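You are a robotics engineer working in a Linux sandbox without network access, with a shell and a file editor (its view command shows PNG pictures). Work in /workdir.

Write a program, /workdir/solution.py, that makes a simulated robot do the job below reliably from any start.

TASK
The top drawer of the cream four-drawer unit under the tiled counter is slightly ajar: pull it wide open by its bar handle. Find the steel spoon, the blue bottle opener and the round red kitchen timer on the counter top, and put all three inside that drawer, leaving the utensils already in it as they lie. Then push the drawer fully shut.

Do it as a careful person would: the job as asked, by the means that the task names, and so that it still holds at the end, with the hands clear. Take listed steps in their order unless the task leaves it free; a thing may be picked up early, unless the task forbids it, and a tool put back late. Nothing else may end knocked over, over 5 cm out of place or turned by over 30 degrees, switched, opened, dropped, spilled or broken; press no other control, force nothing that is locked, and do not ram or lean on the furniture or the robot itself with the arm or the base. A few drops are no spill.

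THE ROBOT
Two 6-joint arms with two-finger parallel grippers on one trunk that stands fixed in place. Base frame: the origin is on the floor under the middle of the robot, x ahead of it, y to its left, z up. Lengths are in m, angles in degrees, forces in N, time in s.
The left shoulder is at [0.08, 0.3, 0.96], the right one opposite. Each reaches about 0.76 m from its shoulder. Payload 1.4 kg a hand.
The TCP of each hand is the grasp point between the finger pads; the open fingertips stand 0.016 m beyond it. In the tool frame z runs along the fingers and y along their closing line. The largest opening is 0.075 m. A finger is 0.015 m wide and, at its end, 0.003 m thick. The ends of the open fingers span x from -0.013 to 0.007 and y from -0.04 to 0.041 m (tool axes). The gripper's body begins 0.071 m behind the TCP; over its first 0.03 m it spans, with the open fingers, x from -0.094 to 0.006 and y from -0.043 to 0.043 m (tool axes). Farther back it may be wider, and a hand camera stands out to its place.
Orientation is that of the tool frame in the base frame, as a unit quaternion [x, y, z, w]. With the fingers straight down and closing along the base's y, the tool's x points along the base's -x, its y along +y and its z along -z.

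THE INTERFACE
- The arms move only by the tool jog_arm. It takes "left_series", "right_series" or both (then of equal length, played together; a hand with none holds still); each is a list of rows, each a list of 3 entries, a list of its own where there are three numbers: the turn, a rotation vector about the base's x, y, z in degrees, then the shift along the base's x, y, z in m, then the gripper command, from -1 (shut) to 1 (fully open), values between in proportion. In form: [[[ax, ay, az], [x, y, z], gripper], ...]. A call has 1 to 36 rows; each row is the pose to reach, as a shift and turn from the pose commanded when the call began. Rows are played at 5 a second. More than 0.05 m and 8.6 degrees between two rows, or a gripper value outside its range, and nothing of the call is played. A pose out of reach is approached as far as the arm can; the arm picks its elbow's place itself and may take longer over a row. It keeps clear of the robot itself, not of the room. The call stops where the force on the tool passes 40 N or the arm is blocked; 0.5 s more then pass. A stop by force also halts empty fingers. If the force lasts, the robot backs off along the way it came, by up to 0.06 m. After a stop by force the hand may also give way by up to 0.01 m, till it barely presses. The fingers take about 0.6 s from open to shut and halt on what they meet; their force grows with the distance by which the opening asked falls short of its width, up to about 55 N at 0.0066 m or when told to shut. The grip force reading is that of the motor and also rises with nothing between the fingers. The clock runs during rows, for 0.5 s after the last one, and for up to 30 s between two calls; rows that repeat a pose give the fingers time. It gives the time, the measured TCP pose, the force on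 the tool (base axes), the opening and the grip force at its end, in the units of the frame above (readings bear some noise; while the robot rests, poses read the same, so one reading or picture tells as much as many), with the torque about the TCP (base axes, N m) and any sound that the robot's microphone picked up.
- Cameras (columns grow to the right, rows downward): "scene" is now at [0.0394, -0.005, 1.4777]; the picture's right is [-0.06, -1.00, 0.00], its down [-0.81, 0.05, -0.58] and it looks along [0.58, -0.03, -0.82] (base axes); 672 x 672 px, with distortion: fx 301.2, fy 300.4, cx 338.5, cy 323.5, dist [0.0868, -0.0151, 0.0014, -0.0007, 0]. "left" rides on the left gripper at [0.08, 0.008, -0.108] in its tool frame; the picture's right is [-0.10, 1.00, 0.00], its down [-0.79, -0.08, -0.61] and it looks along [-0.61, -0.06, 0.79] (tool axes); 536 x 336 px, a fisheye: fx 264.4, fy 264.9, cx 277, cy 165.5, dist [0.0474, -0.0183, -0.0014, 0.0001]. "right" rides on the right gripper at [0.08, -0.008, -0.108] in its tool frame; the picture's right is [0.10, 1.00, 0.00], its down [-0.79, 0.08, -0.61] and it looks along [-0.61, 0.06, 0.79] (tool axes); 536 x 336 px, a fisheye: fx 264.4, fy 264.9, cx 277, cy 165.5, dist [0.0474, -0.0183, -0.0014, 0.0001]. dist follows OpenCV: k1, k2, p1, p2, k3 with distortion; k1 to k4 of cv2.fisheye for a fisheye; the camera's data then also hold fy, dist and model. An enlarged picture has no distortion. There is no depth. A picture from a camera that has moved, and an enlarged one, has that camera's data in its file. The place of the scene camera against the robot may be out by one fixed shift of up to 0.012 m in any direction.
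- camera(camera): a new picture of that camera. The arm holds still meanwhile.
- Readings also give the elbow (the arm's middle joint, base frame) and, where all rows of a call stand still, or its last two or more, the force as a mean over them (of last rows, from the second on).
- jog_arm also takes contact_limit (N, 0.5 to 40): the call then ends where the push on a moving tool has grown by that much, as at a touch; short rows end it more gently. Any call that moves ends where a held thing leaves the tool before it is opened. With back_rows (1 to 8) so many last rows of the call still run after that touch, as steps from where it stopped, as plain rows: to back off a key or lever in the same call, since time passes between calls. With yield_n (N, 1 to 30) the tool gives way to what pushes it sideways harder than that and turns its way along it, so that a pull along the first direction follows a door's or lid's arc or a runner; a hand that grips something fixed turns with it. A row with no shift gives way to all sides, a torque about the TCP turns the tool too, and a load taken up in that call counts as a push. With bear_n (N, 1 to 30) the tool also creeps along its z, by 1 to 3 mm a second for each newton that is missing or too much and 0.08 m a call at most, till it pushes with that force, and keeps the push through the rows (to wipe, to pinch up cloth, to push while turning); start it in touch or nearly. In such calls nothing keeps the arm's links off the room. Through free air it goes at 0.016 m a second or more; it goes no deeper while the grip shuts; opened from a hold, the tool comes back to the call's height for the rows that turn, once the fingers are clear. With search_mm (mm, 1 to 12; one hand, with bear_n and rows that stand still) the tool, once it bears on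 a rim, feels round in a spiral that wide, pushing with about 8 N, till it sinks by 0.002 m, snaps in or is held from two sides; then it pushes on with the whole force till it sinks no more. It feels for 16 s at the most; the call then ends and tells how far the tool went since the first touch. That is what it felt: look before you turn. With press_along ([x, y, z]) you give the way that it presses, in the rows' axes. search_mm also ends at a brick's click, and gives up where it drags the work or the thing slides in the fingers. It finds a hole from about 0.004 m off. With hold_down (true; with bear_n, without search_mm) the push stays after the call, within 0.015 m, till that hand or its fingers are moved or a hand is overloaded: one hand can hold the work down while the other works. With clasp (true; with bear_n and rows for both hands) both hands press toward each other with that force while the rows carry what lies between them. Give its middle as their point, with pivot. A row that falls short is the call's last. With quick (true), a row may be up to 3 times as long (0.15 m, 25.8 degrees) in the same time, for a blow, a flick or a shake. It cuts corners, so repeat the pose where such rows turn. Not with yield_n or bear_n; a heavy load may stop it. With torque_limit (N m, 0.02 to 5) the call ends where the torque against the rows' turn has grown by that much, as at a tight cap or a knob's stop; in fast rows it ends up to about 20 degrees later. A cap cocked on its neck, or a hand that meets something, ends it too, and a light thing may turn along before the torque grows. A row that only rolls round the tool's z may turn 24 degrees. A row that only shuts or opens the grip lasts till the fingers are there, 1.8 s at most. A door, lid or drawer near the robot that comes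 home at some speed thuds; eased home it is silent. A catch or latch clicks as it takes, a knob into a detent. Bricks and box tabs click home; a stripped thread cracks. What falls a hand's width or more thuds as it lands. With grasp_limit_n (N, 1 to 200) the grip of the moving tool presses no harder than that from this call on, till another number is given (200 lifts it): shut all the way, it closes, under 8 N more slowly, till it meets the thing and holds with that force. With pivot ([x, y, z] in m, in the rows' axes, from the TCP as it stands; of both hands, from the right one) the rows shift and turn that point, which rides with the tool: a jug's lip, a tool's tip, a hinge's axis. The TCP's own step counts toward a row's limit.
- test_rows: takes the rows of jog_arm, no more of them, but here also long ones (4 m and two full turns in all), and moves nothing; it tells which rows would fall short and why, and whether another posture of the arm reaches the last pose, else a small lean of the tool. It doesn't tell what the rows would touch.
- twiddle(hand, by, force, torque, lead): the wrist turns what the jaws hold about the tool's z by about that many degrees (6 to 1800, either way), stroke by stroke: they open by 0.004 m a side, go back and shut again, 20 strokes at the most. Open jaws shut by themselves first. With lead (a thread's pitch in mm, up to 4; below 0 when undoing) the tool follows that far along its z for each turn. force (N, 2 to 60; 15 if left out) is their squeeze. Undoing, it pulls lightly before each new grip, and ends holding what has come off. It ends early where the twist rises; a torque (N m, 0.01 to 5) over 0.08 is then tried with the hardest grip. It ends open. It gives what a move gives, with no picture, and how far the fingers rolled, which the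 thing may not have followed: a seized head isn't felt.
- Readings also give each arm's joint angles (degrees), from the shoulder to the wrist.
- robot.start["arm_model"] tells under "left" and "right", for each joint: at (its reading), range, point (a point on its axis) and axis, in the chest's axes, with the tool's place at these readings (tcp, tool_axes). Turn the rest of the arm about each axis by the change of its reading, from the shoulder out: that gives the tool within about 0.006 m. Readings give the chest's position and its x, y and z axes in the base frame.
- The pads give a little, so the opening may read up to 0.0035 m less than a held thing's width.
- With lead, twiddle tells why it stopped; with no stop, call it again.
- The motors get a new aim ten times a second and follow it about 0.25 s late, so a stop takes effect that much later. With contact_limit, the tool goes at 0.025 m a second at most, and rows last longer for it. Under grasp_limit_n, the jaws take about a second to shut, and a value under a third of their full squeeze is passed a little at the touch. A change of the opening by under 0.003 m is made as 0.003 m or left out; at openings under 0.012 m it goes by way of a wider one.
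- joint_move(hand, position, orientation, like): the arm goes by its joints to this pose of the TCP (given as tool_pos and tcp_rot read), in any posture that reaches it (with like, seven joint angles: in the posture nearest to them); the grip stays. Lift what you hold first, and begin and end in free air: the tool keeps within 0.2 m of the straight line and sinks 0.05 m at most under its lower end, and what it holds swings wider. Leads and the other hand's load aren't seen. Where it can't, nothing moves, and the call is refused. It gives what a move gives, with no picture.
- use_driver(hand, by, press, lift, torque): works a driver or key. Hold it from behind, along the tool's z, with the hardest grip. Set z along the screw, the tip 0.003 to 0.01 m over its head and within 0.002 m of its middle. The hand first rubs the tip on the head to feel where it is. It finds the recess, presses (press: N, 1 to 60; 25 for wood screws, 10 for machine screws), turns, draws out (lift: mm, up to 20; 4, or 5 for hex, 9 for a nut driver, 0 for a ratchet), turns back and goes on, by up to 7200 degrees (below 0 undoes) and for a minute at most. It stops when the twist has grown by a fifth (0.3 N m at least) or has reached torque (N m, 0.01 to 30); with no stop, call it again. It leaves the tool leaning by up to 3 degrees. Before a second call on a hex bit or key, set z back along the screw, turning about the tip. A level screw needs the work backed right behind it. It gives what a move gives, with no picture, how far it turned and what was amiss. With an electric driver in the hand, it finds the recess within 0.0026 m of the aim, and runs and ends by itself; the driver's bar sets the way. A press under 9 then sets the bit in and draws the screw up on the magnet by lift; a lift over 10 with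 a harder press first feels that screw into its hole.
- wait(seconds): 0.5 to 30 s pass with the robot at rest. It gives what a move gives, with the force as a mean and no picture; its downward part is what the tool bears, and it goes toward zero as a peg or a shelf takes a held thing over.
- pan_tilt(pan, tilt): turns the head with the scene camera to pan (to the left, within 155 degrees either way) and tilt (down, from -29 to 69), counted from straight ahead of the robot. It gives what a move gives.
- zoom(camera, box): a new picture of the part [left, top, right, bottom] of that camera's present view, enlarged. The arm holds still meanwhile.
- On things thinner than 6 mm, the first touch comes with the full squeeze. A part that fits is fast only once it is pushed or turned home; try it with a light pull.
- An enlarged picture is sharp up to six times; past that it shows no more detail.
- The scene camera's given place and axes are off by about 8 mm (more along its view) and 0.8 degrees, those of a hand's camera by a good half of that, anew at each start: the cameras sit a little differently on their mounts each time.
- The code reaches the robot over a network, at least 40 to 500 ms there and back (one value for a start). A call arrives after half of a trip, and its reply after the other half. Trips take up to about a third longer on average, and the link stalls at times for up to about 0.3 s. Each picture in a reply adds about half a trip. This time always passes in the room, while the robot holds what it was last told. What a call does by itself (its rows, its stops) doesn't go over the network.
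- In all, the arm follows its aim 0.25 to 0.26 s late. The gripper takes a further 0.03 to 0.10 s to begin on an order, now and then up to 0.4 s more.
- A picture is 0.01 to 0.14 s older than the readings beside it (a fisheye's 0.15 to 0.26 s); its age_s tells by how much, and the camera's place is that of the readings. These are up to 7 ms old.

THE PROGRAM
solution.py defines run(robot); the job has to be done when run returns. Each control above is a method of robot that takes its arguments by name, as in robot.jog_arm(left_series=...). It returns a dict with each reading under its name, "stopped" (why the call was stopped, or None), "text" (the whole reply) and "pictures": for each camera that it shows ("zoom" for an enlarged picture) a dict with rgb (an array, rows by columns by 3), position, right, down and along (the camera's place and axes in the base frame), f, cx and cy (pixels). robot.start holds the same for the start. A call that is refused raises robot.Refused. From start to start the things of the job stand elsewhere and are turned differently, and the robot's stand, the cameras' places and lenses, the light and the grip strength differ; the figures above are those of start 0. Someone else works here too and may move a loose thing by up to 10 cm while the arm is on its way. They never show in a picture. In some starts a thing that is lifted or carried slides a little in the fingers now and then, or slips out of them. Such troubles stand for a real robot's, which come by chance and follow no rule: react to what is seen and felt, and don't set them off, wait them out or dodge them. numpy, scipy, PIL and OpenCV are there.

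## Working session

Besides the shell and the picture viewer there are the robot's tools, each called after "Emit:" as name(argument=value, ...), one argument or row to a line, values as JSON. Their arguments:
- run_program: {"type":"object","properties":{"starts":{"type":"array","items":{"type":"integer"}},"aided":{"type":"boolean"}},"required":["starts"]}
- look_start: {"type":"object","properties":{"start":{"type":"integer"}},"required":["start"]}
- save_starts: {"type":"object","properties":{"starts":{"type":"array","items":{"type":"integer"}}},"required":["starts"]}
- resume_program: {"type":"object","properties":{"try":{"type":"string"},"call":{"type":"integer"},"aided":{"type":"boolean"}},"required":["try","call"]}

Start 0 reads:
clock: 0.0
left_tool_pos: [0.3962, 0.2996, 0.8853]
left_tcp_rot: [0.004, 1.0, 0.004, -0.002]
left_contact_force: [-1.1, 0.4, -0.3]
left_wrist_torque: [-0.01, 0.01, 0.02]
left_width: 0.075
left_finger_force: 0.1
left_joint angles: [0.3, 26.8, 0.0, 93.2, 60.3, 90.4, -0.2]
left_elbow: [0.199, 0.2989, 1.1958]
right_tool_pos: [0.2999, -0.246, 0.8846]
right_tcp_rot: [0.0, 1.0, -0.003, 0.004]
right_contact_force: [-0.2, -0.5, -0.1]
right_wrist_torque: [0.0, 0.03, 0.0]
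right_width: 0.075
right_finger_force: 0.0
right_joint angles: [11.0, 7.6, 0.0, 118.7, 53.4, 90.3, 11.0]
right_elbow: [0.114, -0.2889, 1.2219]
chest position: [-0.0001, 0.0, 0.96]
chest axes: [[1.0, 0.0, 0.0], [0.0, 1.0, 0.0], [0.0, 0.0, 1.0]]
head pan, tilt: [-3.4, 54.7]
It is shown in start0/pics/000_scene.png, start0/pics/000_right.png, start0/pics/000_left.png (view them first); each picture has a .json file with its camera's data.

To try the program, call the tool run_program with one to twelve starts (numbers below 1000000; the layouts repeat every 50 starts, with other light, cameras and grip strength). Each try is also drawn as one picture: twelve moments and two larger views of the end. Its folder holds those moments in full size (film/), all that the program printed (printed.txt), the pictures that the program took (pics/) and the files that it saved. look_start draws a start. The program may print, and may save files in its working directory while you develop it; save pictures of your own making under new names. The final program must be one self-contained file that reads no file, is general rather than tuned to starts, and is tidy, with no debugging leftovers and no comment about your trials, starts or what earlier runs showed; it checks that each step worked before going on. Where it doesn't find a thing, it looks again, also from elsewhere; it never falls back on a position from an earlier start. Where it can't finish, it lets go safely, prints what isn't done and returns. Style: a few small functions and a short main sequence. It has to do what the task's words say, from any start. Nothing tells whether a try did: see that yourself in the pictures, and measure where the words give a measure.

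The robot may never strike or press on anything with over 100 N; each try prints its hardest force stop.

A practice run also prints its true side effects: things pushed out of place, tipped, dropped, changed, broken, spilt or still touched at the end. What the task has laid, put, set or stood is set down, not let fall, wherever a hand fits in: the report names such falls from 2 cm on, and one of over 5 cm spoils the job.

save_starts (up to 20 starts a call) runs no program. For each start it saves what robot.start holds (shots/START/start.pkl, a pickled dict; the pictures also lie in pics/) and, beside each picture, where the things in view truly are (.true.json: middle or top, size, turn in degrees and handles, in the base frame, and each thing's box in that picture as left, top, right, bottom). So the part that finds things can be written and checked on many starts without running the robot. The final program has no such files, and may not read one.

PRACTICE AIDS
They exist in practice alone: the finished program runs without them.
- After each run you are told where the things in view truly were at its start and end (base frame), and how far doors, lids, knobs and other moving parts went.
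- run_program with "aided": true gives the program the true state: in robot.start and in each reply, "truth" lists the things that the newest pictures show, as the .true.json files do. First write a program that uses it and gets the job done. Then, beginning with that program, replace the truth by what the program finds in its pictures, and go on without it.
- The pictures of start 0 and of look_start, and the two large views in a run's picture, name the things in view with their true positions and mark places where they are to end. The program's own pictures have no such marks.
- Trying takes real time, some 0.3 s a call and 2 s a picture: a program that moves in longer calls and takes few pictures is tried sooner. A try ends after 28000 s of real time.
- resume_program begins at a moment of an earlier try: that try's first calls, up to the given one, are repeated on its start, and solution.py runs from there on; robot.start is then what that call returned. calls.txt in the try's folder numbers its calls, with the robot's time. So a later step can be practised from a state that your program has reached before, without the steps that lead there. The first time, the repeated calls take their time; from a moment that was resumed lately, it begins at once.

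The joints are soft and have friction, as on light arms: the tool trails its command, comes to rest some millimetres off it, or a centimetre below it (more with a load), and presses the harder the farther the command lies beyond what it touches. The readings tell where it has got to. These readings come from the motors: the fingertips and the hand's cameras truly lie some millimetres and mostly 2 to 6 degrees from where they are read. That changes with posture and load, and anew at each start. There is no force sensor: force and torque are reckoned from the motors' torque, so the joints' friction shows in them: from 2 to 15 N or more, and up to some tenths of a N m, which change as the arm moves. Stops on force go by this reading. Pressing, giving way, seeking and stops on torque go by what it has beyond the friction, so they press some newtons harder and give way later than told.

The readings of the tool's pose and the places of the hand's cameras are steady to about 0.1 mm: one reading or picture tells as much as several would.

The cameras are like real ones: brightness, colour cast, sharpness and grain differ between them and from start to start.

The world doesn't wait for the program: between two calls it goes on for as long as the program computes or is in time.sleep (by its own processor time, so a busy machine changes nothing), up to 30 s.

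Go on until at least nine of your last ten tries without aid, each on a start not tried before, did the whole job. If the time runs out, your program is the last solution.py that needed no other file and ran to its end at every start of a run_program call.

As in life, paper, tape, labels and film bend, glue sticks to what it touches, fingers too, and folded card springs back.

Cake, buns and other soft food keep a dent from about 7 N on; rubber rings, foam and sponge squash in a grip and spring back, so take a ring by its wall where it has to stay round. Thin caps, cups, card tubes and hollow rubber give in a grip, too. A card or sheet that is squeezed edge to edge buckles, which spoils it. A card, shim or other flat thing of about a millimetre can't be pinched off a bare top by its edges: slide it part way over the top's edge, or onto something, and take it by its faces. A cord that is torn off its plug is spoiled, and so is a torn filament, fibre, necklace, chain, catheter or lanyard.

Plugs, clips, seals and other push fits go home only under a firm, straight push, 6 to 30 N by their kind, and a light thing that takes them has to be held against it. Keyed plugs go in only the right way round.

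```bash
cd /workdir; ls -laR . | head -50; cat start0/pics/*.json; nproc; free -g; python3 -c "import sys; print(sys.version)"; pip list 2>/dev/null
```

```text
.:
total 16
drwxr-xr-x  4 agent agent 4096 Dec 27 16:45 .
drwxr-xr-x 22 root  root  4096 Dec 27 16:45 ..
drwxr-xr-x  2 agent agent 4096 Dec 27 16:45 pics
drwxr-xr-x  3 agent agent 4096 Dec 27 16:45 start0

./pics:
total 8
drwxr-xr-x 2 agent agent 4096 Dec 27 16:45 .
drwxr-xr-x 4 agent agent 4096 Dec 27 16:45 ..

./start0:
total 12
drwxr-xr-x 3 agent agent 4096 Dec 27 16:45 .
drwxr-xr-x 4 agent agent 4096 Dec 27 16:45 ..
drwxr-xr-x 2 agent agent 4096 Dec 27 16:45 pics

./start0/pics:
total 1100
drwxr-xr-x 2 agent agent   4096 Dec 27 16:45 .
drwxr-xr-x 3 agent agent   4096 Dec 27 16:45 ..
-rw-r--r-- 1 agent agent    276 Jan  1  1970 000_left.json
-rw-r--r-- 1 agent agent 268311 Jan  1  1970 000_left.png
-rw-r--r-- 1 agent agent    276 Jan  1  1970 000_right.json
-rw-r--r-- 1 agent agent 192373 Jan  1  1970 000_right.png
-rw-r--r-- 1 agent agent    278 Jan  1  1970 000_scene.json
-rw-r--r-- 1 agent agent 639502 Jan  1  1970 000_scene.png
{"position": [0.3167, 0.3072, 0.9932], "right": [0.1069, 0.9943, 0.0058], "down": [0.7895, -0.0884, 0.6074], "along": [0.6045, -0.0604, -0.7944], "f": 264.4, "cx": 277.0, "cy": 165.5, "fy": 264.9, "dist": [0.0474, -0.0183, -0.0014, 0.0001], "model": "fisheye", "age_s": 0.174}{"position": [0.2192, -0.2545, 0.9921], "right": [-0.0966, 0.9953, -0.0064], "down": [0.7841, 0.0801, 0.6154], "along": [0.613, 0.0544, -0.7882], "f": 264.4, "cx": 277.0, "cy": 165.5, "fy": 264.9, "dist": [0.0474, -0.0183, -0.0014, 0.0001], "model": "fisheye", "age_s": 0.166}{"position": [0.0394, -0.005, 1.4777], "right": [-0.0586, -0.9983, 0.0], "down": [-0.8143, 0.0478, -0.5785], "along": [0.5775, -0.0339, -0.8157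], "f": 301.2, "cx": 338.5, "cy": 323.5, "fy": 300.4, "dist": [0.0868, -0.0151, 0.0014, -0.0007, 0], "model": "radial", "age_s": 0.024}2
               total        used        free      shared  buff/cache   available
Mem:               3           0           3           0           0           3
Swap:              0           0           0
3.13.15 (main, Aug  5 2026, 12:25:43) [GCC 15.3.0]
```

View /workdir/start0/pics/000_scene.png

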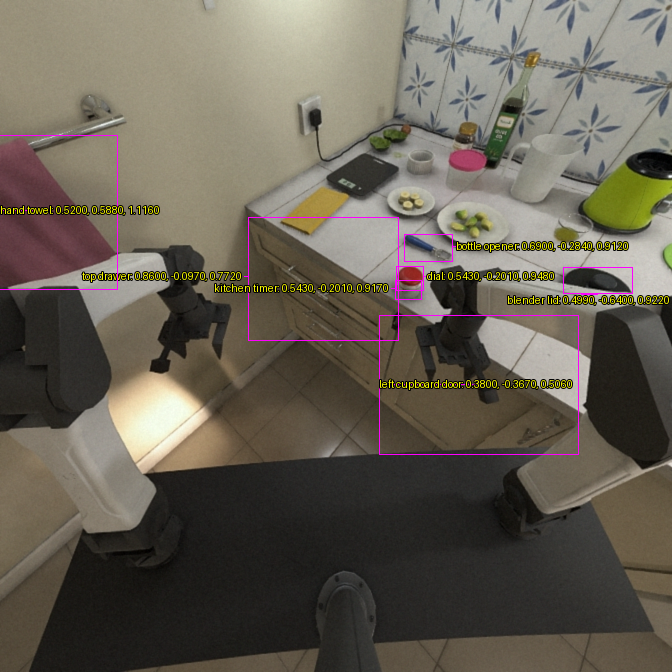

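View /workdir/start0/pics/000_right.png

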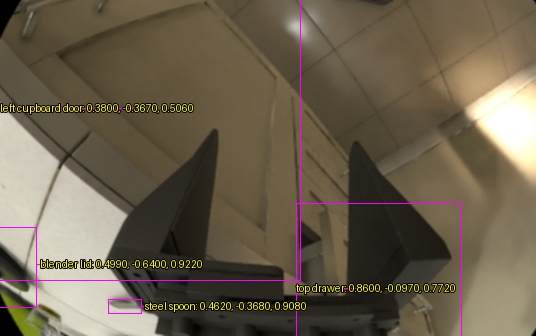

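View /workdir/start0/pics/000_left.png

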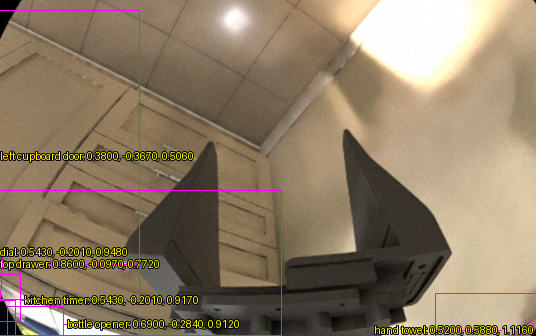

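Emit:
save_starts(
  starts=[0,1,2,3,4,5,6,7,8,9,10,11,12,13,14,15,16,17,18,19],
)

```text
shots/0: start.pkl, pics/000_scene.true.json, pics/000_right.true.json, pics/000_left.true.json
shots/1: start.pkl, pics/000_scene.true.json, pics/000_right.true.json, pics/000_left.true.json
shots/2: start.pkl, pics/000_scene.true.json, pics/000_right.true.json, pics/000_left.true.json
shots/3: start.pkl, pics/000_scene.true.json, pics/000_right.true.json, pics/000_left.true.json
shots/4: start.pkl, pics/000_scene.true.json, pics/000_right.true.json, pics/000_left.true.json
shots/5: start.pkl, pics/000_scene.true.json, pics/000_right.true.json, pics/000_left.true.json
shots/6: start.pkl, pics/000_scene.true.json, pics/000_right.true.json, pics/000_left.true.json
shots/7: start.pkl, pics/000_scene.true.json, pics/000_right.true.json, pics/000_left.true.json
shots/8: start.pkl, pics/000_scene.true.json, pics/000_right.true.json, pics/000_left.true.json
shots/9: start.pkl, pics/000_scene.true.json, pics/000_right.true.json, pics/000_left.true.json
shots/10: start.pkl, pics/000_scene.true.json, pics/000_right.true.json, pics/000_left.true.json
shots/11: start.pkl, pics/000_scene.true.json, pics/000_right.true.json, pics/000_left.true.json
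shots/12: start.pkl, pics/000_scene.true.json, pics/000_right.true.json, pics/000_left.true.json
shots/13: start.pkl, pics/000_scene.true.json, pics/000_right.true.json, pics/000_left.true.json
shots/14: start.pkl, pics/000_scene.true.json, pics/000_right.true.json, pics/000_left.true.json
shots/15: start.pkl, pics/000_scene.true.json, pics/000_right.true.json, pics/000_left.true.json
shots/16: start.pkl, pics/000_scene.true.json, pics/000_right.true.json, pics/000_left.true.json
shots/17: start.pkl, pics/000_scene.true.json, pics/000_right.true.json, pics/000_left.true.json
shots/18: start.pkl, pics/000_scene.true.json, pics/000_right.true.json, pics/000_left.true.json
shots/19: start.pkl, pics/000_scene.true.json, pics/000_right.true.json, pics/000_left.true.json
```

Emit:
look_start(
  start=1,
)

```text
clock: 0.0
left_tool_pos: [0.3974, 0.299, 0.8851]
left_tcp_rot: [0.003, 1.0, -0.003, 0.001]
left_contact_force: [0.4, 0.6, 1.1]
left_wrist_torque: [0.0, 0.01, 0.0]
left_width: 0.075
left_finger_force: 0.0
left_joint angles: [0.0, 26.8, 0.0, 93.2, 60.0, 89.6, -0.3]
left_elbow: [0.1991, 0.3, 1.196]
right_tool_pos: [0.3023, -0.2456, 0.8848]
right_tcp_rot: [0.001, 1.0, -0.003, 0.008]
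right_contact_force: [0.2, -0.1, -0.3]
right_wrist_torque: [-0.05, 0.0, 0.02]
right_width: 0.075
right_finger_force: 0.1
right_joint angles: [11.0, 7.5, 0.0, 118.6, 53.1, 90.4, 11.1]
right_elbow: [0.1139, -0.29, 1.222]
chest position: [0.0002, 0.0, 0.96]
chest axes: [[1.0, 0.0, 0.0], [0.0, 1.0, 0.0], [0.0, 0.0, 1.0]]
head pan, tilt: [-6.7, 56.3]
pictures: runs/002_start1/pics/000_scene.png, runs/002_start1/pics/000_right.png, runs/002_start1/pics/000_left.png
```

```bash
cd /workdir; ls shots/0 shots/0/pics; cat shots/0/pics/000_scene.true.json; echo; cat shots/0/pics/000_right.true.json; python3 -c "
import pickle, pprint
d=pickle.load(open('shots/0/start.pkl','rb'))
for k,v in d.items():
    if k=='pictures':
        for c,p in v.items(): print(c, {a:(b if a!='rgb' else b.shape) for a,b in p.items()})
    else: print(k, ':', v)
"; python3 -c "import cv2, scipy, numpy, PIL; print(cv2.__version__, scipy.__version__, numpy.__version__, PIL.__version__)"; python3 -c "import matplotlib"; python3 -c "import sklearn"; python3 -c "import torch"; which gcc g++
```

```text
shots/0:
pics
start.pkl

shots/0/pics:
000_left.json
000_left.png
000_left.true.json
000_right.json
000_right.png
000_right.true.json
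000_scene.json
000_scene.png
000_scene.true.json
{"time_s": 0.0, "things": [{"name": "top drawer", "centre": [0.86, -0.097, 0.772], "handles": [[0.687, 0.076, 0.789]], "moves": "slides", "axis": [-0.71, 0.71, 0.0], "now": 0.05, "shut_open": [0.0, 0.475], "box": [248, 217, 398, 340]}, {"name": "bottle opener", "centre": [0.69, -0.284, 0.912], "size": [0.14, 0.041, 0.023], "yaw": -129.0, "tilt": 0, "foot_top_z": [0.9, 0.923], "handles": [[0.71, -0.26, 0.911]], "box": [404, 234, 452, 261]}, {"name": "steel spoon", "centre": [0.462, -0.368, 0.908], "size": [0.17, 0.036, 0.016], "yaw": 135.0, "tilt": 0, "foot_top_z": [0.9, 0.916]}, {"name": "kitchen timer", "centre": [0.543, -0.201, 0.917], "size": [0.062, 0.062, 0.034], "yaw": -128.0, "tilt": 0, "foot_top_z": [0.9, 0.934], "box": [395, 280, 421, 299]}, {"name": "dial", "centre": [0.543, -0.201, 0.948], "moves": "turns", "axis": [0.0, 0.0, -1.0], "pivot": [0.543, -0.201, 0.939], "now": 0.0, "shut_open": [0.0, 355.0], "box": [396, 266, 423, 290]}, {"name": "hand towel", "centre": [0.52, 0.588, 1.116], "corners": [[0.613, 0.478, 1.223], [0.633, 0.497, 1.196], [0.43, 0.699, 1.065], [0.404, 0.682, 1.064]], "top_z": 1.237, "own_corners": [[0.406, 0.678, 0.989], [0.609, 0.481, 0.992], [0.626, 0.504, 0.995], [0.43, 0.696, 0.999]], "lies_open": 0.07, "box": [-16, 135, 117, 289]}, {"name": "left cupboard door", "centre": [0.38, -0.367, 0.506], "handles": [[0.215, -0.467, 0.739]], "moves": "turns", "axis": [0.0, 0.0, -1.0], "pivot": [0.533, -0.203, 0.505], "now": 0.0, "shut_open": [0.0, 108.0], "box": [379, 315, 578, 454]}, {"name": "blender lid", "centre": [0.499, -0.64, 0.922], "size": [0.136, 0.136, 0.045], "yaw": -135.0, "tilt": 0, "foot_top_z": [0.9, 0.945], "handles": [[0.499, -0.64, 0.935]], "box": [563, 267, 632, 293]}]}
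{"time_s": 0.0, "things": [{"name": "top drawer", "centre": [0.86, -0.097, 0.772], "handles": [[0.687, 0.076, 0.789]], "moves": "slides", "axis": [-0.71, 0.71, 0.0], "now": 0.05, "shut_open": [0.0, 0.475], "box": [296, 203, 461, 368]}, {"name": "bottle opener", "centre": [0.69, -0.284, 0.912], "size": [0.14, 0.041, 0.023], "yaw": -129.0, "tilt": 0, "foot_top_z": [0.9, 0.923], "handles": [[0.71, -0.26, 0.911]]}, {"name": "steel spoon", "centre": [0.462, -0.368, 0.908], "size": [0.17, 0.036, 0.016], "yaw": 135.0, "tilt": 0, "foot_top_z": [0.9, 0.916], "box": [108, 299, 141, 313]}, {"name": "kitchen timer", "centre": [0.543, -0.201, 0.917], "size": [0.062, 0.062, 0.034], "yaw": -128.0, "tilt": 0, "foot_top_z": [0.9, 0.934]}, {"name": "dial", "centre": [0.543, -0.201, 0.948], "moves": "turns", "axis": [0.0, 0.0, -1.0], "pivot": [0.543, -0.201, 0.939], "now": 0.0, "shut_open": [0.0, 355.0]}, {"name": "hand towel", "centre": [0.52, 0.588, 1.116], "corners": [[0.613, 0.478, 1.223], [0.633, 0.497, 1.196], [0.43, 0.699, 1.065], [0.404, 0.682, 1.064]], "top_z": 1.237, "own_corners": [[0.406, 0.678, 0.989], [0.609, 0.481, 0.992], [0.626, 0.504, 0.995], [0.43, 0.696, 0.999]], "lies_open": 0.07}, {"name": "left cupboard door", "centre": [0.38, -0.367, 0.506], "handles": [[0.215, -0.467, 0.739]], "moves": "turns", "axis": [0.0, 0.0, -1.0], "pivot": [0.533, -0.203, 0.505], "now": 0.0, "shut_open": [0.0, 108.0], "box": [-27, -61, 300, 280]}, {"name": "blender lid", "centre": [0.499, -0.64, 0.922], "size": [0.136, 0.136, 0.045], "yaw": -135.0, "tilt": 0, "foot_top_z": [0.9, 0.945], "handles": [[0.499, -0.64, 0.935]], "box": [-27, 227, 36, 307]}]}stopped : None
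text : clock: 0.0
left_tool_pos: [0.3962, 0.2996, 0.8853]
left_tcp_rot: [0.004, 1.0, 0.004, -0.002]
left_contact_force: [-1.1, 0.4, -0.3]
left_wrist_torque: [-0.01, 0.01, 0.02]
left_width: 0.075
left_finger_force: 0.1
left_joint angles: [0.3, 26.8, 0.0, 93.2, 60.3, 90.4, -0.2]
left_elbow: [0.199, 0.2989, 1.1958]
right_tool_pos: [0.2999, -0.246, 0.8846]
right_tcp_rot: [0.0, 1.0, -0.003, 0.004]
right_contact_force: [-0.2, -0.5, -0.1]
right_wrist_torque: [0.0, 0.03, 0.0]
right_width: 0.075
right_finger_force: 0.0
right_joint angles: [11.0, 7.6, 0.0, 118.7, 53.4, 90.3, 11.0]
right_elbow: [0.114, -0.2889, 1.2219]
chest position: [-0.0001, 0.0, 0.96]
chest axes: [[1.0, 0.0, 0.0], [0.0, 1.0, 0.0], [0.0, 0.0, 1.0]]
head pan, tilt: [-3.4, 54.7]
clock : 0.0
left_tool_pos : [0.3962, 0.2996, 0.8853]
left_tcp_rot : [0.004, 1.0, 0.004, -0.002]
left_contact_force : [-1.1, 0.4, -0.3]
left_wrist_torque : [-0.01, 0.01, 0.02]
left_width : 0.075
left_finger_force : 0.1
left_joint angles : [0.3, 26.8, 0.0, 93.2, 60.3, 90.4, -0.2]
left_elbow : [0.199, 0.2989, 1.1958]
right_tool_pos : [0.2999, -0.246, 0.8846]
right_tcp_rot : [0.0, 1.0, -0.003, 0.004]
right_contact_force : [-0.2, -0.5, -0.1]
right_wrist_torque : [0.0, 0.03, 0.0]
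right_width : 0.075
right_finger_force : 0.0
right_joint angles : [11.0, 7.6, 0.0, 118.7, 53.4, 90.3, 11.0]
right_elbow : [0.114, -0.2889, 1.2219]
chest position : [-0.0001, 0.0, 0.96]
chest axes : [[1.0, 0.0, 0.0], [0.0, 1.0, 0.0], [0.0, 0.0, 1.0]]
head pan, tilt : [-3.4, 54.7]
scene {'position': array([ 0.0394, -0.005 ,  1.4777]), 'right': array([-0.0586, -0.9983,  0.    ]), 'down': array([-0.8143,  0.0478, -0.5785]), 'along': array([ 0.5775, -0.0339, -0.8157]), 'f': 301.2, 'cx': 338.5, 'cy': 323.5, 'fy': 300.4, 'dist': array([ 0.0868, -0.0151,  0.0014, -0.0007,  0.    ]), 'model': 'radial', 'age_s': 0.024, 'rgb': (672, 672, 3)}
right {'position': array([ 0.2192, -0.2545,  0.9921]), 'right': array([-0.0966,  0.9953, -0.0064]), 'down': array([0.7841, 0.0801, 0.6154]), 'along': array([ 0.613 ,  0.0544, -0.7882]), 'f': 264.4, 'cx': 277.0, 'cy': 165.5, 'fy': 264.9, 'dist': array([ 0.0474, -0.0183, -0.0014,  0.0001]), 'model': 'fisheye', 'age_s': 0.166, 'rgb': (336, 536, 3)}
left {'position': array([0.3167, 0.3072, 0.9932]), 'right': array([0.1069, 0.9943, 0.0058]), 'down': array([ 0.7895, -0.0884,  0.6074]), 'along': array([ 0.6045, -0.0604, -0.7944]), 'f': 264.4, 'cx': 277.0, 'cy': 165.5, 'fy': 264.9, 'dist': array([ 0.0474, -0.0183, -0.0014,  0.0001]), 'model': 'fisheye', 'age_s': 0.174, 'rgb': (336, 536, 3)}
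arm_model : {'left': {'at': [0.3, 26.76, 0.0, 93.19, 60.27, 90.43, -0.16], 'range': [[-148.0, 173.0], [-88.0, 118.0], [0.0, 0.0], [2.0, 175.0], [-88.0, 88.0], [2.0, 178.0], [-118.0, 118.0]], 'point': [[0.06, 0.3, -0.0409], [0.08, 0.2999, 0.0], [0.08, 0.2999, 0.0], [0.1989, 0.2992, 0.2357], [0.4411, 0.298, 0.1654], [0.4803, 0.2978, 0.0912], [0.4407, 0.2983, 0.0561]], 'axis': [[0.0, 0.0, -1.0], [0.0053, 1.0, 0.0], [0.0, 0.0, 0.0], [0.0053, 1.0, 0.0], [0.0053, 1.0, 0.0], [1.0, -0.0053, -0.0039], [0.0038, -0.0075, 1.0]], 'slides': [False, False, False, False, False, False, False], 'tcp': [0.3962, 0.2996, -0.0747], 'tool_axes': [[-1.0, 0.0082, 0.0039], [0.0082, 0.9999, 0.0075], [-0.0038, 0.0075, -1.0]]}, 'right': {'at': [11.0, 7.6, 0.0, 118.7, 53.41, 90.32, 10.98], 'range': [[-148.0, 173.0], [-88.0, 118.0], [0.0, 0.0], [2.0, 175.0], [-88.0, 88.0], [2.0, 178.0], [-118.0, 118.0]], 'point': [[0.06, -0.3, -0.0409], [0.0796, -0.2962, 0.0], [0.0796, -0.2962, 0.0], [0.1139, -0.2895, 0.2617], [0.3426, -0.245, 0.165], [0.3818, -0.2375, 0.0912], [0.3432, -0.2452, 0.0557]], 'axis': [[0.0, 0.0, 1.0], [-0.1908, 0.9816, 0.0], [0.0, 0.0, 0.0], [-0.1908, 0.9816, 0.0], [-0.1908, 0.9816, 0.0], [-0.9816, -0.1908, -0.0052], [0.0061, -0.0045, -1.0]], 'slides': [False, False, False, False, False, False, False], 'tcp': [0.3, -0.2458, -0.0755], 'tool_axes': [[-1.0, -0.0003, -0.0061], [-0.0003, 1.0, -0.0045], [0.0061, -0.0045, -1.0]]}}
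4.12.0 1.16.1 2.3.5 12.3.0Traceback (most recent call last):
  File "<string>", line 1, in <module>
    import matplotlib
ModuleNotFoundError: No module named 'matplotlib'
Traceback (most recent call last):
  File "<string>", line 1, in <module>
    import sklearn
ModuleNotFoundError: No module named 'sklearn'
Traceback (most recent call last):
  File "<string>", line 1, in <module>
    import torch
ModuleNotFoundError: No module named 'torch'
which: no gcc in (/usr/local/sbin:/usr/local/bin:/usr/sbin:/usr/bin:/sbin:/bin)
which: no g++ in (/usr/local/sbin:/usr/local/bin:/usr/sbin:/usr/bin:/sbin:/bin)
```

View /workdir/runs/002_start1/pics/000_scene.png

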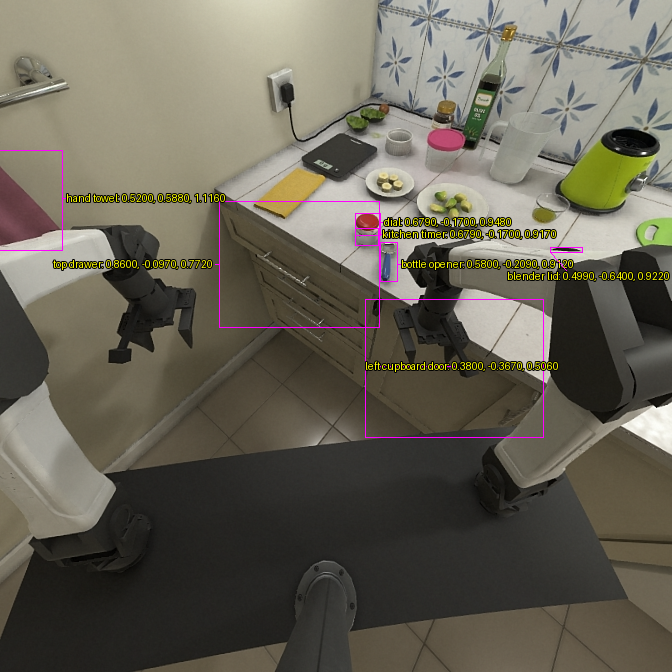

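```bash
cd /workdir; cat > tab.py <<'E'
import json,pickle,glob,sys
for s in range(50):
    T={}
    try: d=pickle.load(open(f'shots/{s}/start.pkl','rb'))
    except: continue
    for c in ['scene','left','right']:
        for t in json.load(open(f'shots/{s}/pics/000_{c}.true.json'))['things']: T[t['name']]=t
    o=f'{s} '
    t=T['top drawer']; o+=f"H{t['handles'][0]} ax{t['axis']} now {t['now']} {t['shut_open']} | "
    for n in ['steel spoon','bottle opener','kitchen timer']:
        if n in T: o+=f"{n[-5:]} {T[n]['centre']} {T[n]['yaw']} {T[n]['size']}| "
    print(o, [n for n in T if n not in ['steel spoon','bottle opener','kitchen timer','top drawer','dial','hand towel','blender lid','left cupboard door']])
    print('      ', d['left_tool_pos'], d['right_tool_pos'], d['head pan, tilt'])
E
python3 tab.py
python3 -c "
from PIL import Image
ims=[Image.open(f'shots/{s}/pics/000_scene.png').crop((130,0,672,460)) for s in range(2,14)]
W=Image.new('RGB',(542*4,460*3))
for i,m in enumerate(ims): W.paste(m,(542*(i%4),460*(i//4)))
W.save('pics/mont.png')
"
```

```text
0 H[0.687, 0.076, 0.789] ax[-0.71, 0.71, 0.0] now 0.05 [0.0, 0.475] | spoon [0.462, -0.368, 0.908] 135.0 [0.17, 0.036, 0.016]| pener [0.69, -0.284, 0.912] -129.0 [0.14, 0.041, 0.023]| timer [0.543, -0.201, 0.917] -128.0 [0.062, 0.062, 0.034]|  []
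       [0.3962, 0.2996, 0.8853] [0.2999, -0.246, 0.8846] [-3.4, 54.7]
1 H[0.687, 0.076, 0.789] ax[-0.71, 0.71, 0.0] now 0.05 [0.0, 0.475] | spoon [0.476, -0.378, 0.908] 121.0 [0.17, 0.036, 0.016]| pener [0.58, -0.209, 0.912] -15.0 [0.14, 0.041, 0.023]| timer [0.679, -0.17, 0.917] -135.0 [0.062, 0.062, 0.034]|  []
       [0.3974, 0.299, 0.8851] [0.3023, -0.2456, 0.8848] [-6.7, 56.3]
2 H[0.582, 0.19, 0.789] ax[-1.0, 0.0, 0.0] now 0.05 [0.0, 0.475] | spoon [0.712, -0.27, 0.908] -176.0 [0.17, 0.036, 0.016]| pener [0.741, -0.109, 0.912] -19.0 [0.14, 0.041, 0.023]| timer [0.684, 0.006, 0.917] -35.0 [0.062, 0.062, 0.034]|  ['top drawer inside', 'dish cloth']
       [0.3972, 0.2972, 0.885] [0.3966, -0.3004, 0.8845] [3.9, 53.8]
3 H[0.723, 0.041, 0.789] ax[-0.71, 0.71, 0.0] now 0.05 [0.0, 0.475] | spoon [0.581, -0.433, 0.908] 60.0 [0.17, 0.036, 0.016]| pener [0.607, -0.235, 0.912] -74.0 [0.14, 0.041, 0.023]| timer [0.698, -0.327, 0.917] -47.0 [0.062, 0.062, 0.034]|  []
       [0.3967, 0.2974, 0.8849] [0.309, -0.2976, 0.885] [-8.6, 54.8]
4 H[0.687, 0.076, 0.789] ax[-0.71, 0.71, 0.0] now 0.05 [0.0, 0.475] | spoon [0.464, -0.426, 0.908] 91.0 [0.17, 0.036, 0.016]| pener [0.668, -0.275, 0.912] 132.0 [0.14, 0.041, 0.023]| timer [0.615, -0.13, 0.917] 79.0 [0.062, 0.062, 0.034]|  []
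       [0.3981, 0.3014, 0.8849] [0.3001, -0.2449, 0.8845] [-7.4, 53.4]
5 H[0.687, 0.076, 0.789] ax[-0.71, 0.71, 0.0] now 0.05 [0.0, 0.475] | spoon [0.575, -0.375, 0.908] -106.0 [0.17, 0.036, 0.016]| pener [0.636, -0.25, 0.912] 136.0 [0.14, 0.041, 0.023]| timer [0.643, -0.143, 0.917] 2.0 [0.062, 0.062, 0.034]|  []
       [0.3937, 0.3027, 0.8903] [0.3003, -0.2455, 0.8842] [-1.3, 40.6]
6 H[0.723, 0.041, 0.789] ax[-0.71, 0.71, 0.0] now 0.05 [0.0, 0.475] | spoon [0.544, -0.387, 0.908] -54.0 [0.17, 0.036, 0.016]| pener [0.678, -0.319, 0.912] 0.0 [0.14, 0.041, 0.023]| timer [0.58, -0.238, 0.917] -28.0 [0.062, 0.062, 0.034]|  []
       [0.3975, 0.298, 0.8855] [0.3061, -0.2976, 0.8845] [-2.5, 53.1]
7 H[0.617, 0.006, 0.789] ax[-0.71, 0.71, 0.0] now 0.05 [0.0, 0.475] | spoon [0.431, -0.503, 0.908] 112.0 [0.17, 0.036, 0.016]| pener [0.576, -0.367, 0.912] 178.0 [0.14, 0.041, 0.023]|  ['piece of avocado']
       [0.3978, 0.3027, 0.8855] [0.2974, -0.2464, 0.8842] [-20.5, 60.4]
8 H[0.617, 0.006, 0.789] ax[-0.71, 0.71, 0.0] now 0.05 [0.0, 0.475] | spoon [0.508, -0.445, 0.908] -133.0 [0.17, 0.036, 0.016]| pener [0.616, -0.316, 0.912] -61.0 [0.14, 0.041, 0.023]| timer [0.496, -0.258, 0.917] -122.0 [0.062, 0.062, 0.034]|  ['measuring cup', 'piece of avocado']
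       [0.3968, 0.3004, 0.8849] [0.2986, -0.245, 0.8841] [-13.9, 50.4]
9 H[0.687, 0.076, 0.789] ax[-0.71, 0.71, 0.0] now 0.05 [0.0, 0.475] | pener [0.684, -0.274, 0.912] -126.0 [0.14, 0.041, 0.023]| timer [0.602, -0.164, 0.917] -145.0 [0.062, 0.062, 0.034]|  []
       [0.3998, 0.3032, 0.8852] [0.2997, -0.2455, 0.8844] [-5.9, 49.3]
10 H[0.758, 0.147, 0.789] ax[-0.71, 0.71, 0.0] now 0.05 [0.0, 0.475] | spoon [0.513, -0.359, 0.908] -133.0 [0.17, 0.036, 0.016]| pener [0.602, -0.139, 0.912] -112.0 [0.14, 0.041, 0.023]| timer [0.808, -0.159, 0.917] -150.0 [0.062, 0.062, 0.034]|  []
       [0.3974, 0.3016, 0.8854] [0.2997, -0.2456, 0.8846] [-2.5, 50.3]
11 H[0.617, 0.006, 0.789] ax[-0.71, 0.71, 0.0] now 0.05 [0.0, 0.475] | spoon [0.415, -0.431, 0.908] -4.0 [0.17, 0.036, 0.016]| pener [0.561, -0.293, 0.912] 130.0 [0.14, 0.041, 0.023]| timer [0.608, -0.24, 0.917] -135.0 [0.062, 0.062, 0.034]|  ['piece of avocado']
       [0.3972, 0.2995, 0.8851] [0.2996, -0.2443, 0.8844] [-13.2, 51.2]
12 H[0.687, 0.076, 0.789] ax[-0.71, 0.71, 0.0] now 0.05 [0.0, 0.475] | spoon [0.543, -0.436, 0.908] -23.0 [0.17, 0.036, 0.016]| pener [0.537, -0.229, 0.912] 132.0 [0.14, 0.041, 0.023]| timer [0.615, -0.133, 0.917] -9.0 [0.062, 0.062, 0.034]|  []
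       [0.3935, 0.2996, 0.8883] [0.2988, -0.2463, 0.8839] [-1.8, 58.4]
13 H[0.687, 0.006, 0.789] ax[-0.71, 0.71, 0.0] now 0.05 [0.0, 0.475] | spoon [0.428, -0.448, 0.908] -14.0 [0.17, 0.036, 0.016]| pener [0.595, -0.412, 0.912] -54.0 [0.14, 0.041, 0.023]| timer [0.577, -0.219, 0.917] 174.0 [0.062, 0.062, 0.034]|  []
       [0.3971, 0.3028, 0.885] [0.3056, -0.2992, 0.8842] [-10.5, 55.1]
14 H[0.687, 0.076, 0.789] ax[-0.71, 0.71, 0.0] now 0.05 [0.0, 0.475] | spoon [0.462, -0.416, 0.908] 133.0 [0.17, 0.036, 0.016]| pener [0.65, -0.303, 0.912] -91.0 [0.14, 0.041, 0.023]| timer [0.625, -0.144, 0.917] 101.0 [0.062, 0.062, 0.034]|  []
       [0.3935, 0.3034, 0.8883] [0.2994, -0.2456, 0.8844] [-5.1, 55.4]
15 H[0.723, 0.112, 0.789] ax[-0.71, 0.71, 0.0] now 0.05 [0.0, 0.475] | spoon [0.634, -0.375, 0.908] -132.0 [0.17, 0.036, 0.016]| pener [0.584, -0.168, 0.912] -69.0 [0.14, 0.041, 0.023]| timer [0.739, -0.166, 0.917] 68.0 [0.062, 0.062, 0.034]|  []
       [0.3975, 0.2979, 0.8849] [0.3002, -0.2455, 0.8841] [-4.3, 50.2]
16 H[0.617, -0.065, 0.789] ax[-0.71, 0.71, 0.0] now 0.05 [0.0, 0.475] | spoon [0.395, -0.557, 0.908] -103.0 [0.17, 0.036, 0.016]| pener [0.566, -0.421, 0.912] 111.0 [0.14, 0.041, 0.023]| timer [0.508, -0.293, 0.917] -9.0 [0.062, 0.062, 0.034]|  ['piece of avocado']
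       [0.3975, 0.2987, 0.8847] [0.3027, -0.2999, 0.8842] [-23.7, 55.7]
17 H[0.723, 0.041, 0.789] ax[-0.71, 0.71, 0.0] now 0.05 [0.0, 0.475] | spoon [0.514, -0.472, 0.908] 86.0 [0.17, 0.036, 0.016]| pener [0.665, -0.286, 0.912] 134.0 [0.14, 0.041, 0.023]| timer [0.679, -0.19, 0.917] 52.0 [0.062, 0.062, 0.034]|  []
       [0.3981, 0.2999, 0.8855] [0.3068, -0.3004, 0.8841] [-10.4, 42.7]
18 H[0.652, 0.041, 0.789] ax[-0.71, 0.71, 0.0] now 0.05 [0.0, 0.475] | spoon [0.482, -0.38, 0.908] -45.0 [0.17, 0.036, 0.016]| pener [0.601, -0.33, 0.912] 146.0 [0.14, 0.041, 0.023]| timer [0.569, -0.186, 0.917] 41.0 [0.062, 0.062, 0.034]|  ['measuring cup']
       [0.3982, 0.2967, 0.8844] [0.2999, -0.2459, 0.8842] [-5.0, 60.5]
19 H[0.723, 0.041, 0.789] ax[-0.71, 0.71, 0.0] now 0.05 [0.0, 0.475] | spoon [0.505, -0.465, 0.908] 55.0 [0.17, 0.036, 0.016]| pener [0.565, -0.286, 0.912] -47.0 [0.14, 0.041, 0.023]| timer [0.658, -0.165, 0.917] 118.0 [0.062, 0.062, 0.034]|  []
       [0.3965, 0.2975, 0.8849] [0.3056, -0.3022, 0.8843] [-11.4, 43.4]
```

View /workdir/pics/mont.png

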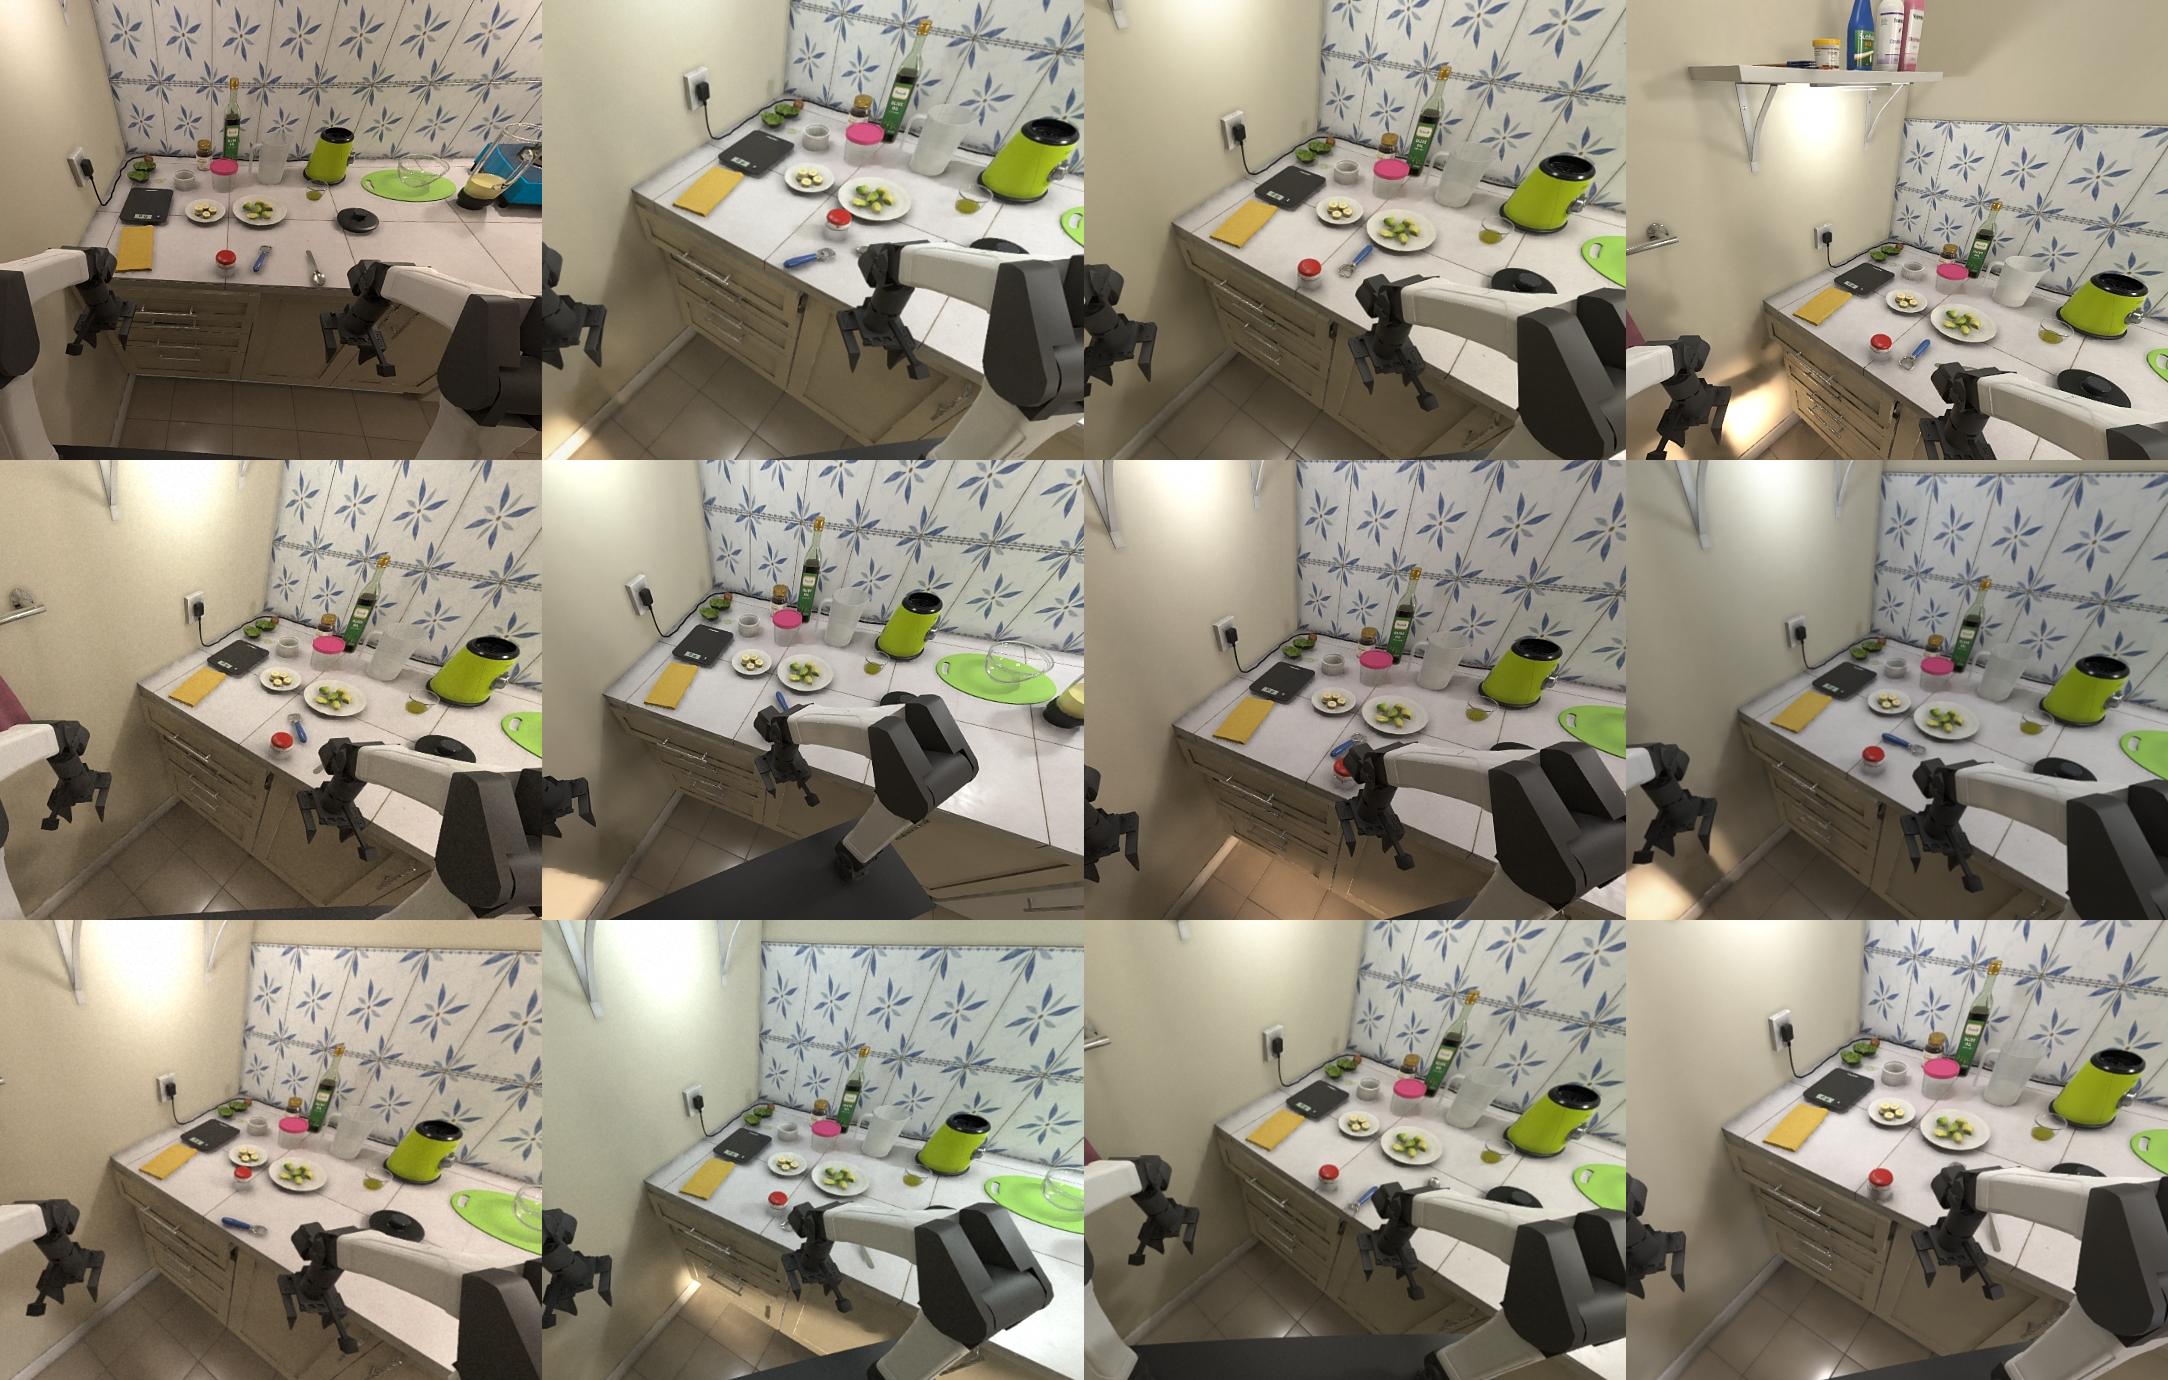

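Emit:
save_starts(
  starts=[20,21,22,23,24,25,26,27,28,29,30,31,32,33,34,35,36,37],
)

```text
shots/20: start.pkl, pics/000_scene.true.json, pics/000_right.true.json, pics/000_left.true.json
shots/21: start.pkl, pics/000_scene.true.json, pics/000_right.true.json, pics/000_left.true.json
shots/22: start.pkl, pics/000_scene.true.json, pics/000_right.true.json, pics/000_left.true.json
shots/23: start.pkl, pics/000_scene.true.json, pics/000_right.true.json, pics/000_left.true.json
shots/24: start.pkl, pics/000_scene.true.json, pics/000_right.true.json, pics/000_left.true.json
shots/25: start.pkl, pics/000_scene.true.json, pics/000_right.true.json, pics/000_left.true.json
shots/26: start.pkl, pics/000_scene.true.json, pics/000_right.true.json, pics/000_left.true.json
shots/27: start.pkl, pics/000_scene.true.json, pics/000_right.true.json, pics/000_left.true.json
shots/28: start.pkl, pics/000_scene.true.json, pics/000_right.true.json, pics/000_left.true.json
shots/29: start.pkl, pics/000_scene.true.json, pics/000_right.true.json, pics/000_left.true.json
shots/30: start.pkl, pics/000_scene.true.json, pics/000_right.true.json, pics/000_left.true.json
shots/31: start.pkl, pics/000_scene.true.json, pics/000_right.true.json, pics/000_left.true.json
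shots/32: start.pkl, pics/000_scene.true.json, pics/000_right.true.json, pics/000_left.true.json
shots/33: start.pkl, pics/000_scene.true.json, pics/000_right.true.json, pics/000_left.true.json
shots/34: start.pkl, pics/000_scene.true.json, pics/000_right.true.json, pics/000_left.true.json
shots/35: start.pkl, pics/000_scene.true.json, pics/000_right.true.json, pics/000_left.true.json
shots/36: start.pkl, pics/000_scene.true.json, pics/000_right.true.json, pics/000_left.true.json
shots/37: start.pkl, pics/000_scene.true.json, pics/000_right.true.json, pics/000_left.true.json
```

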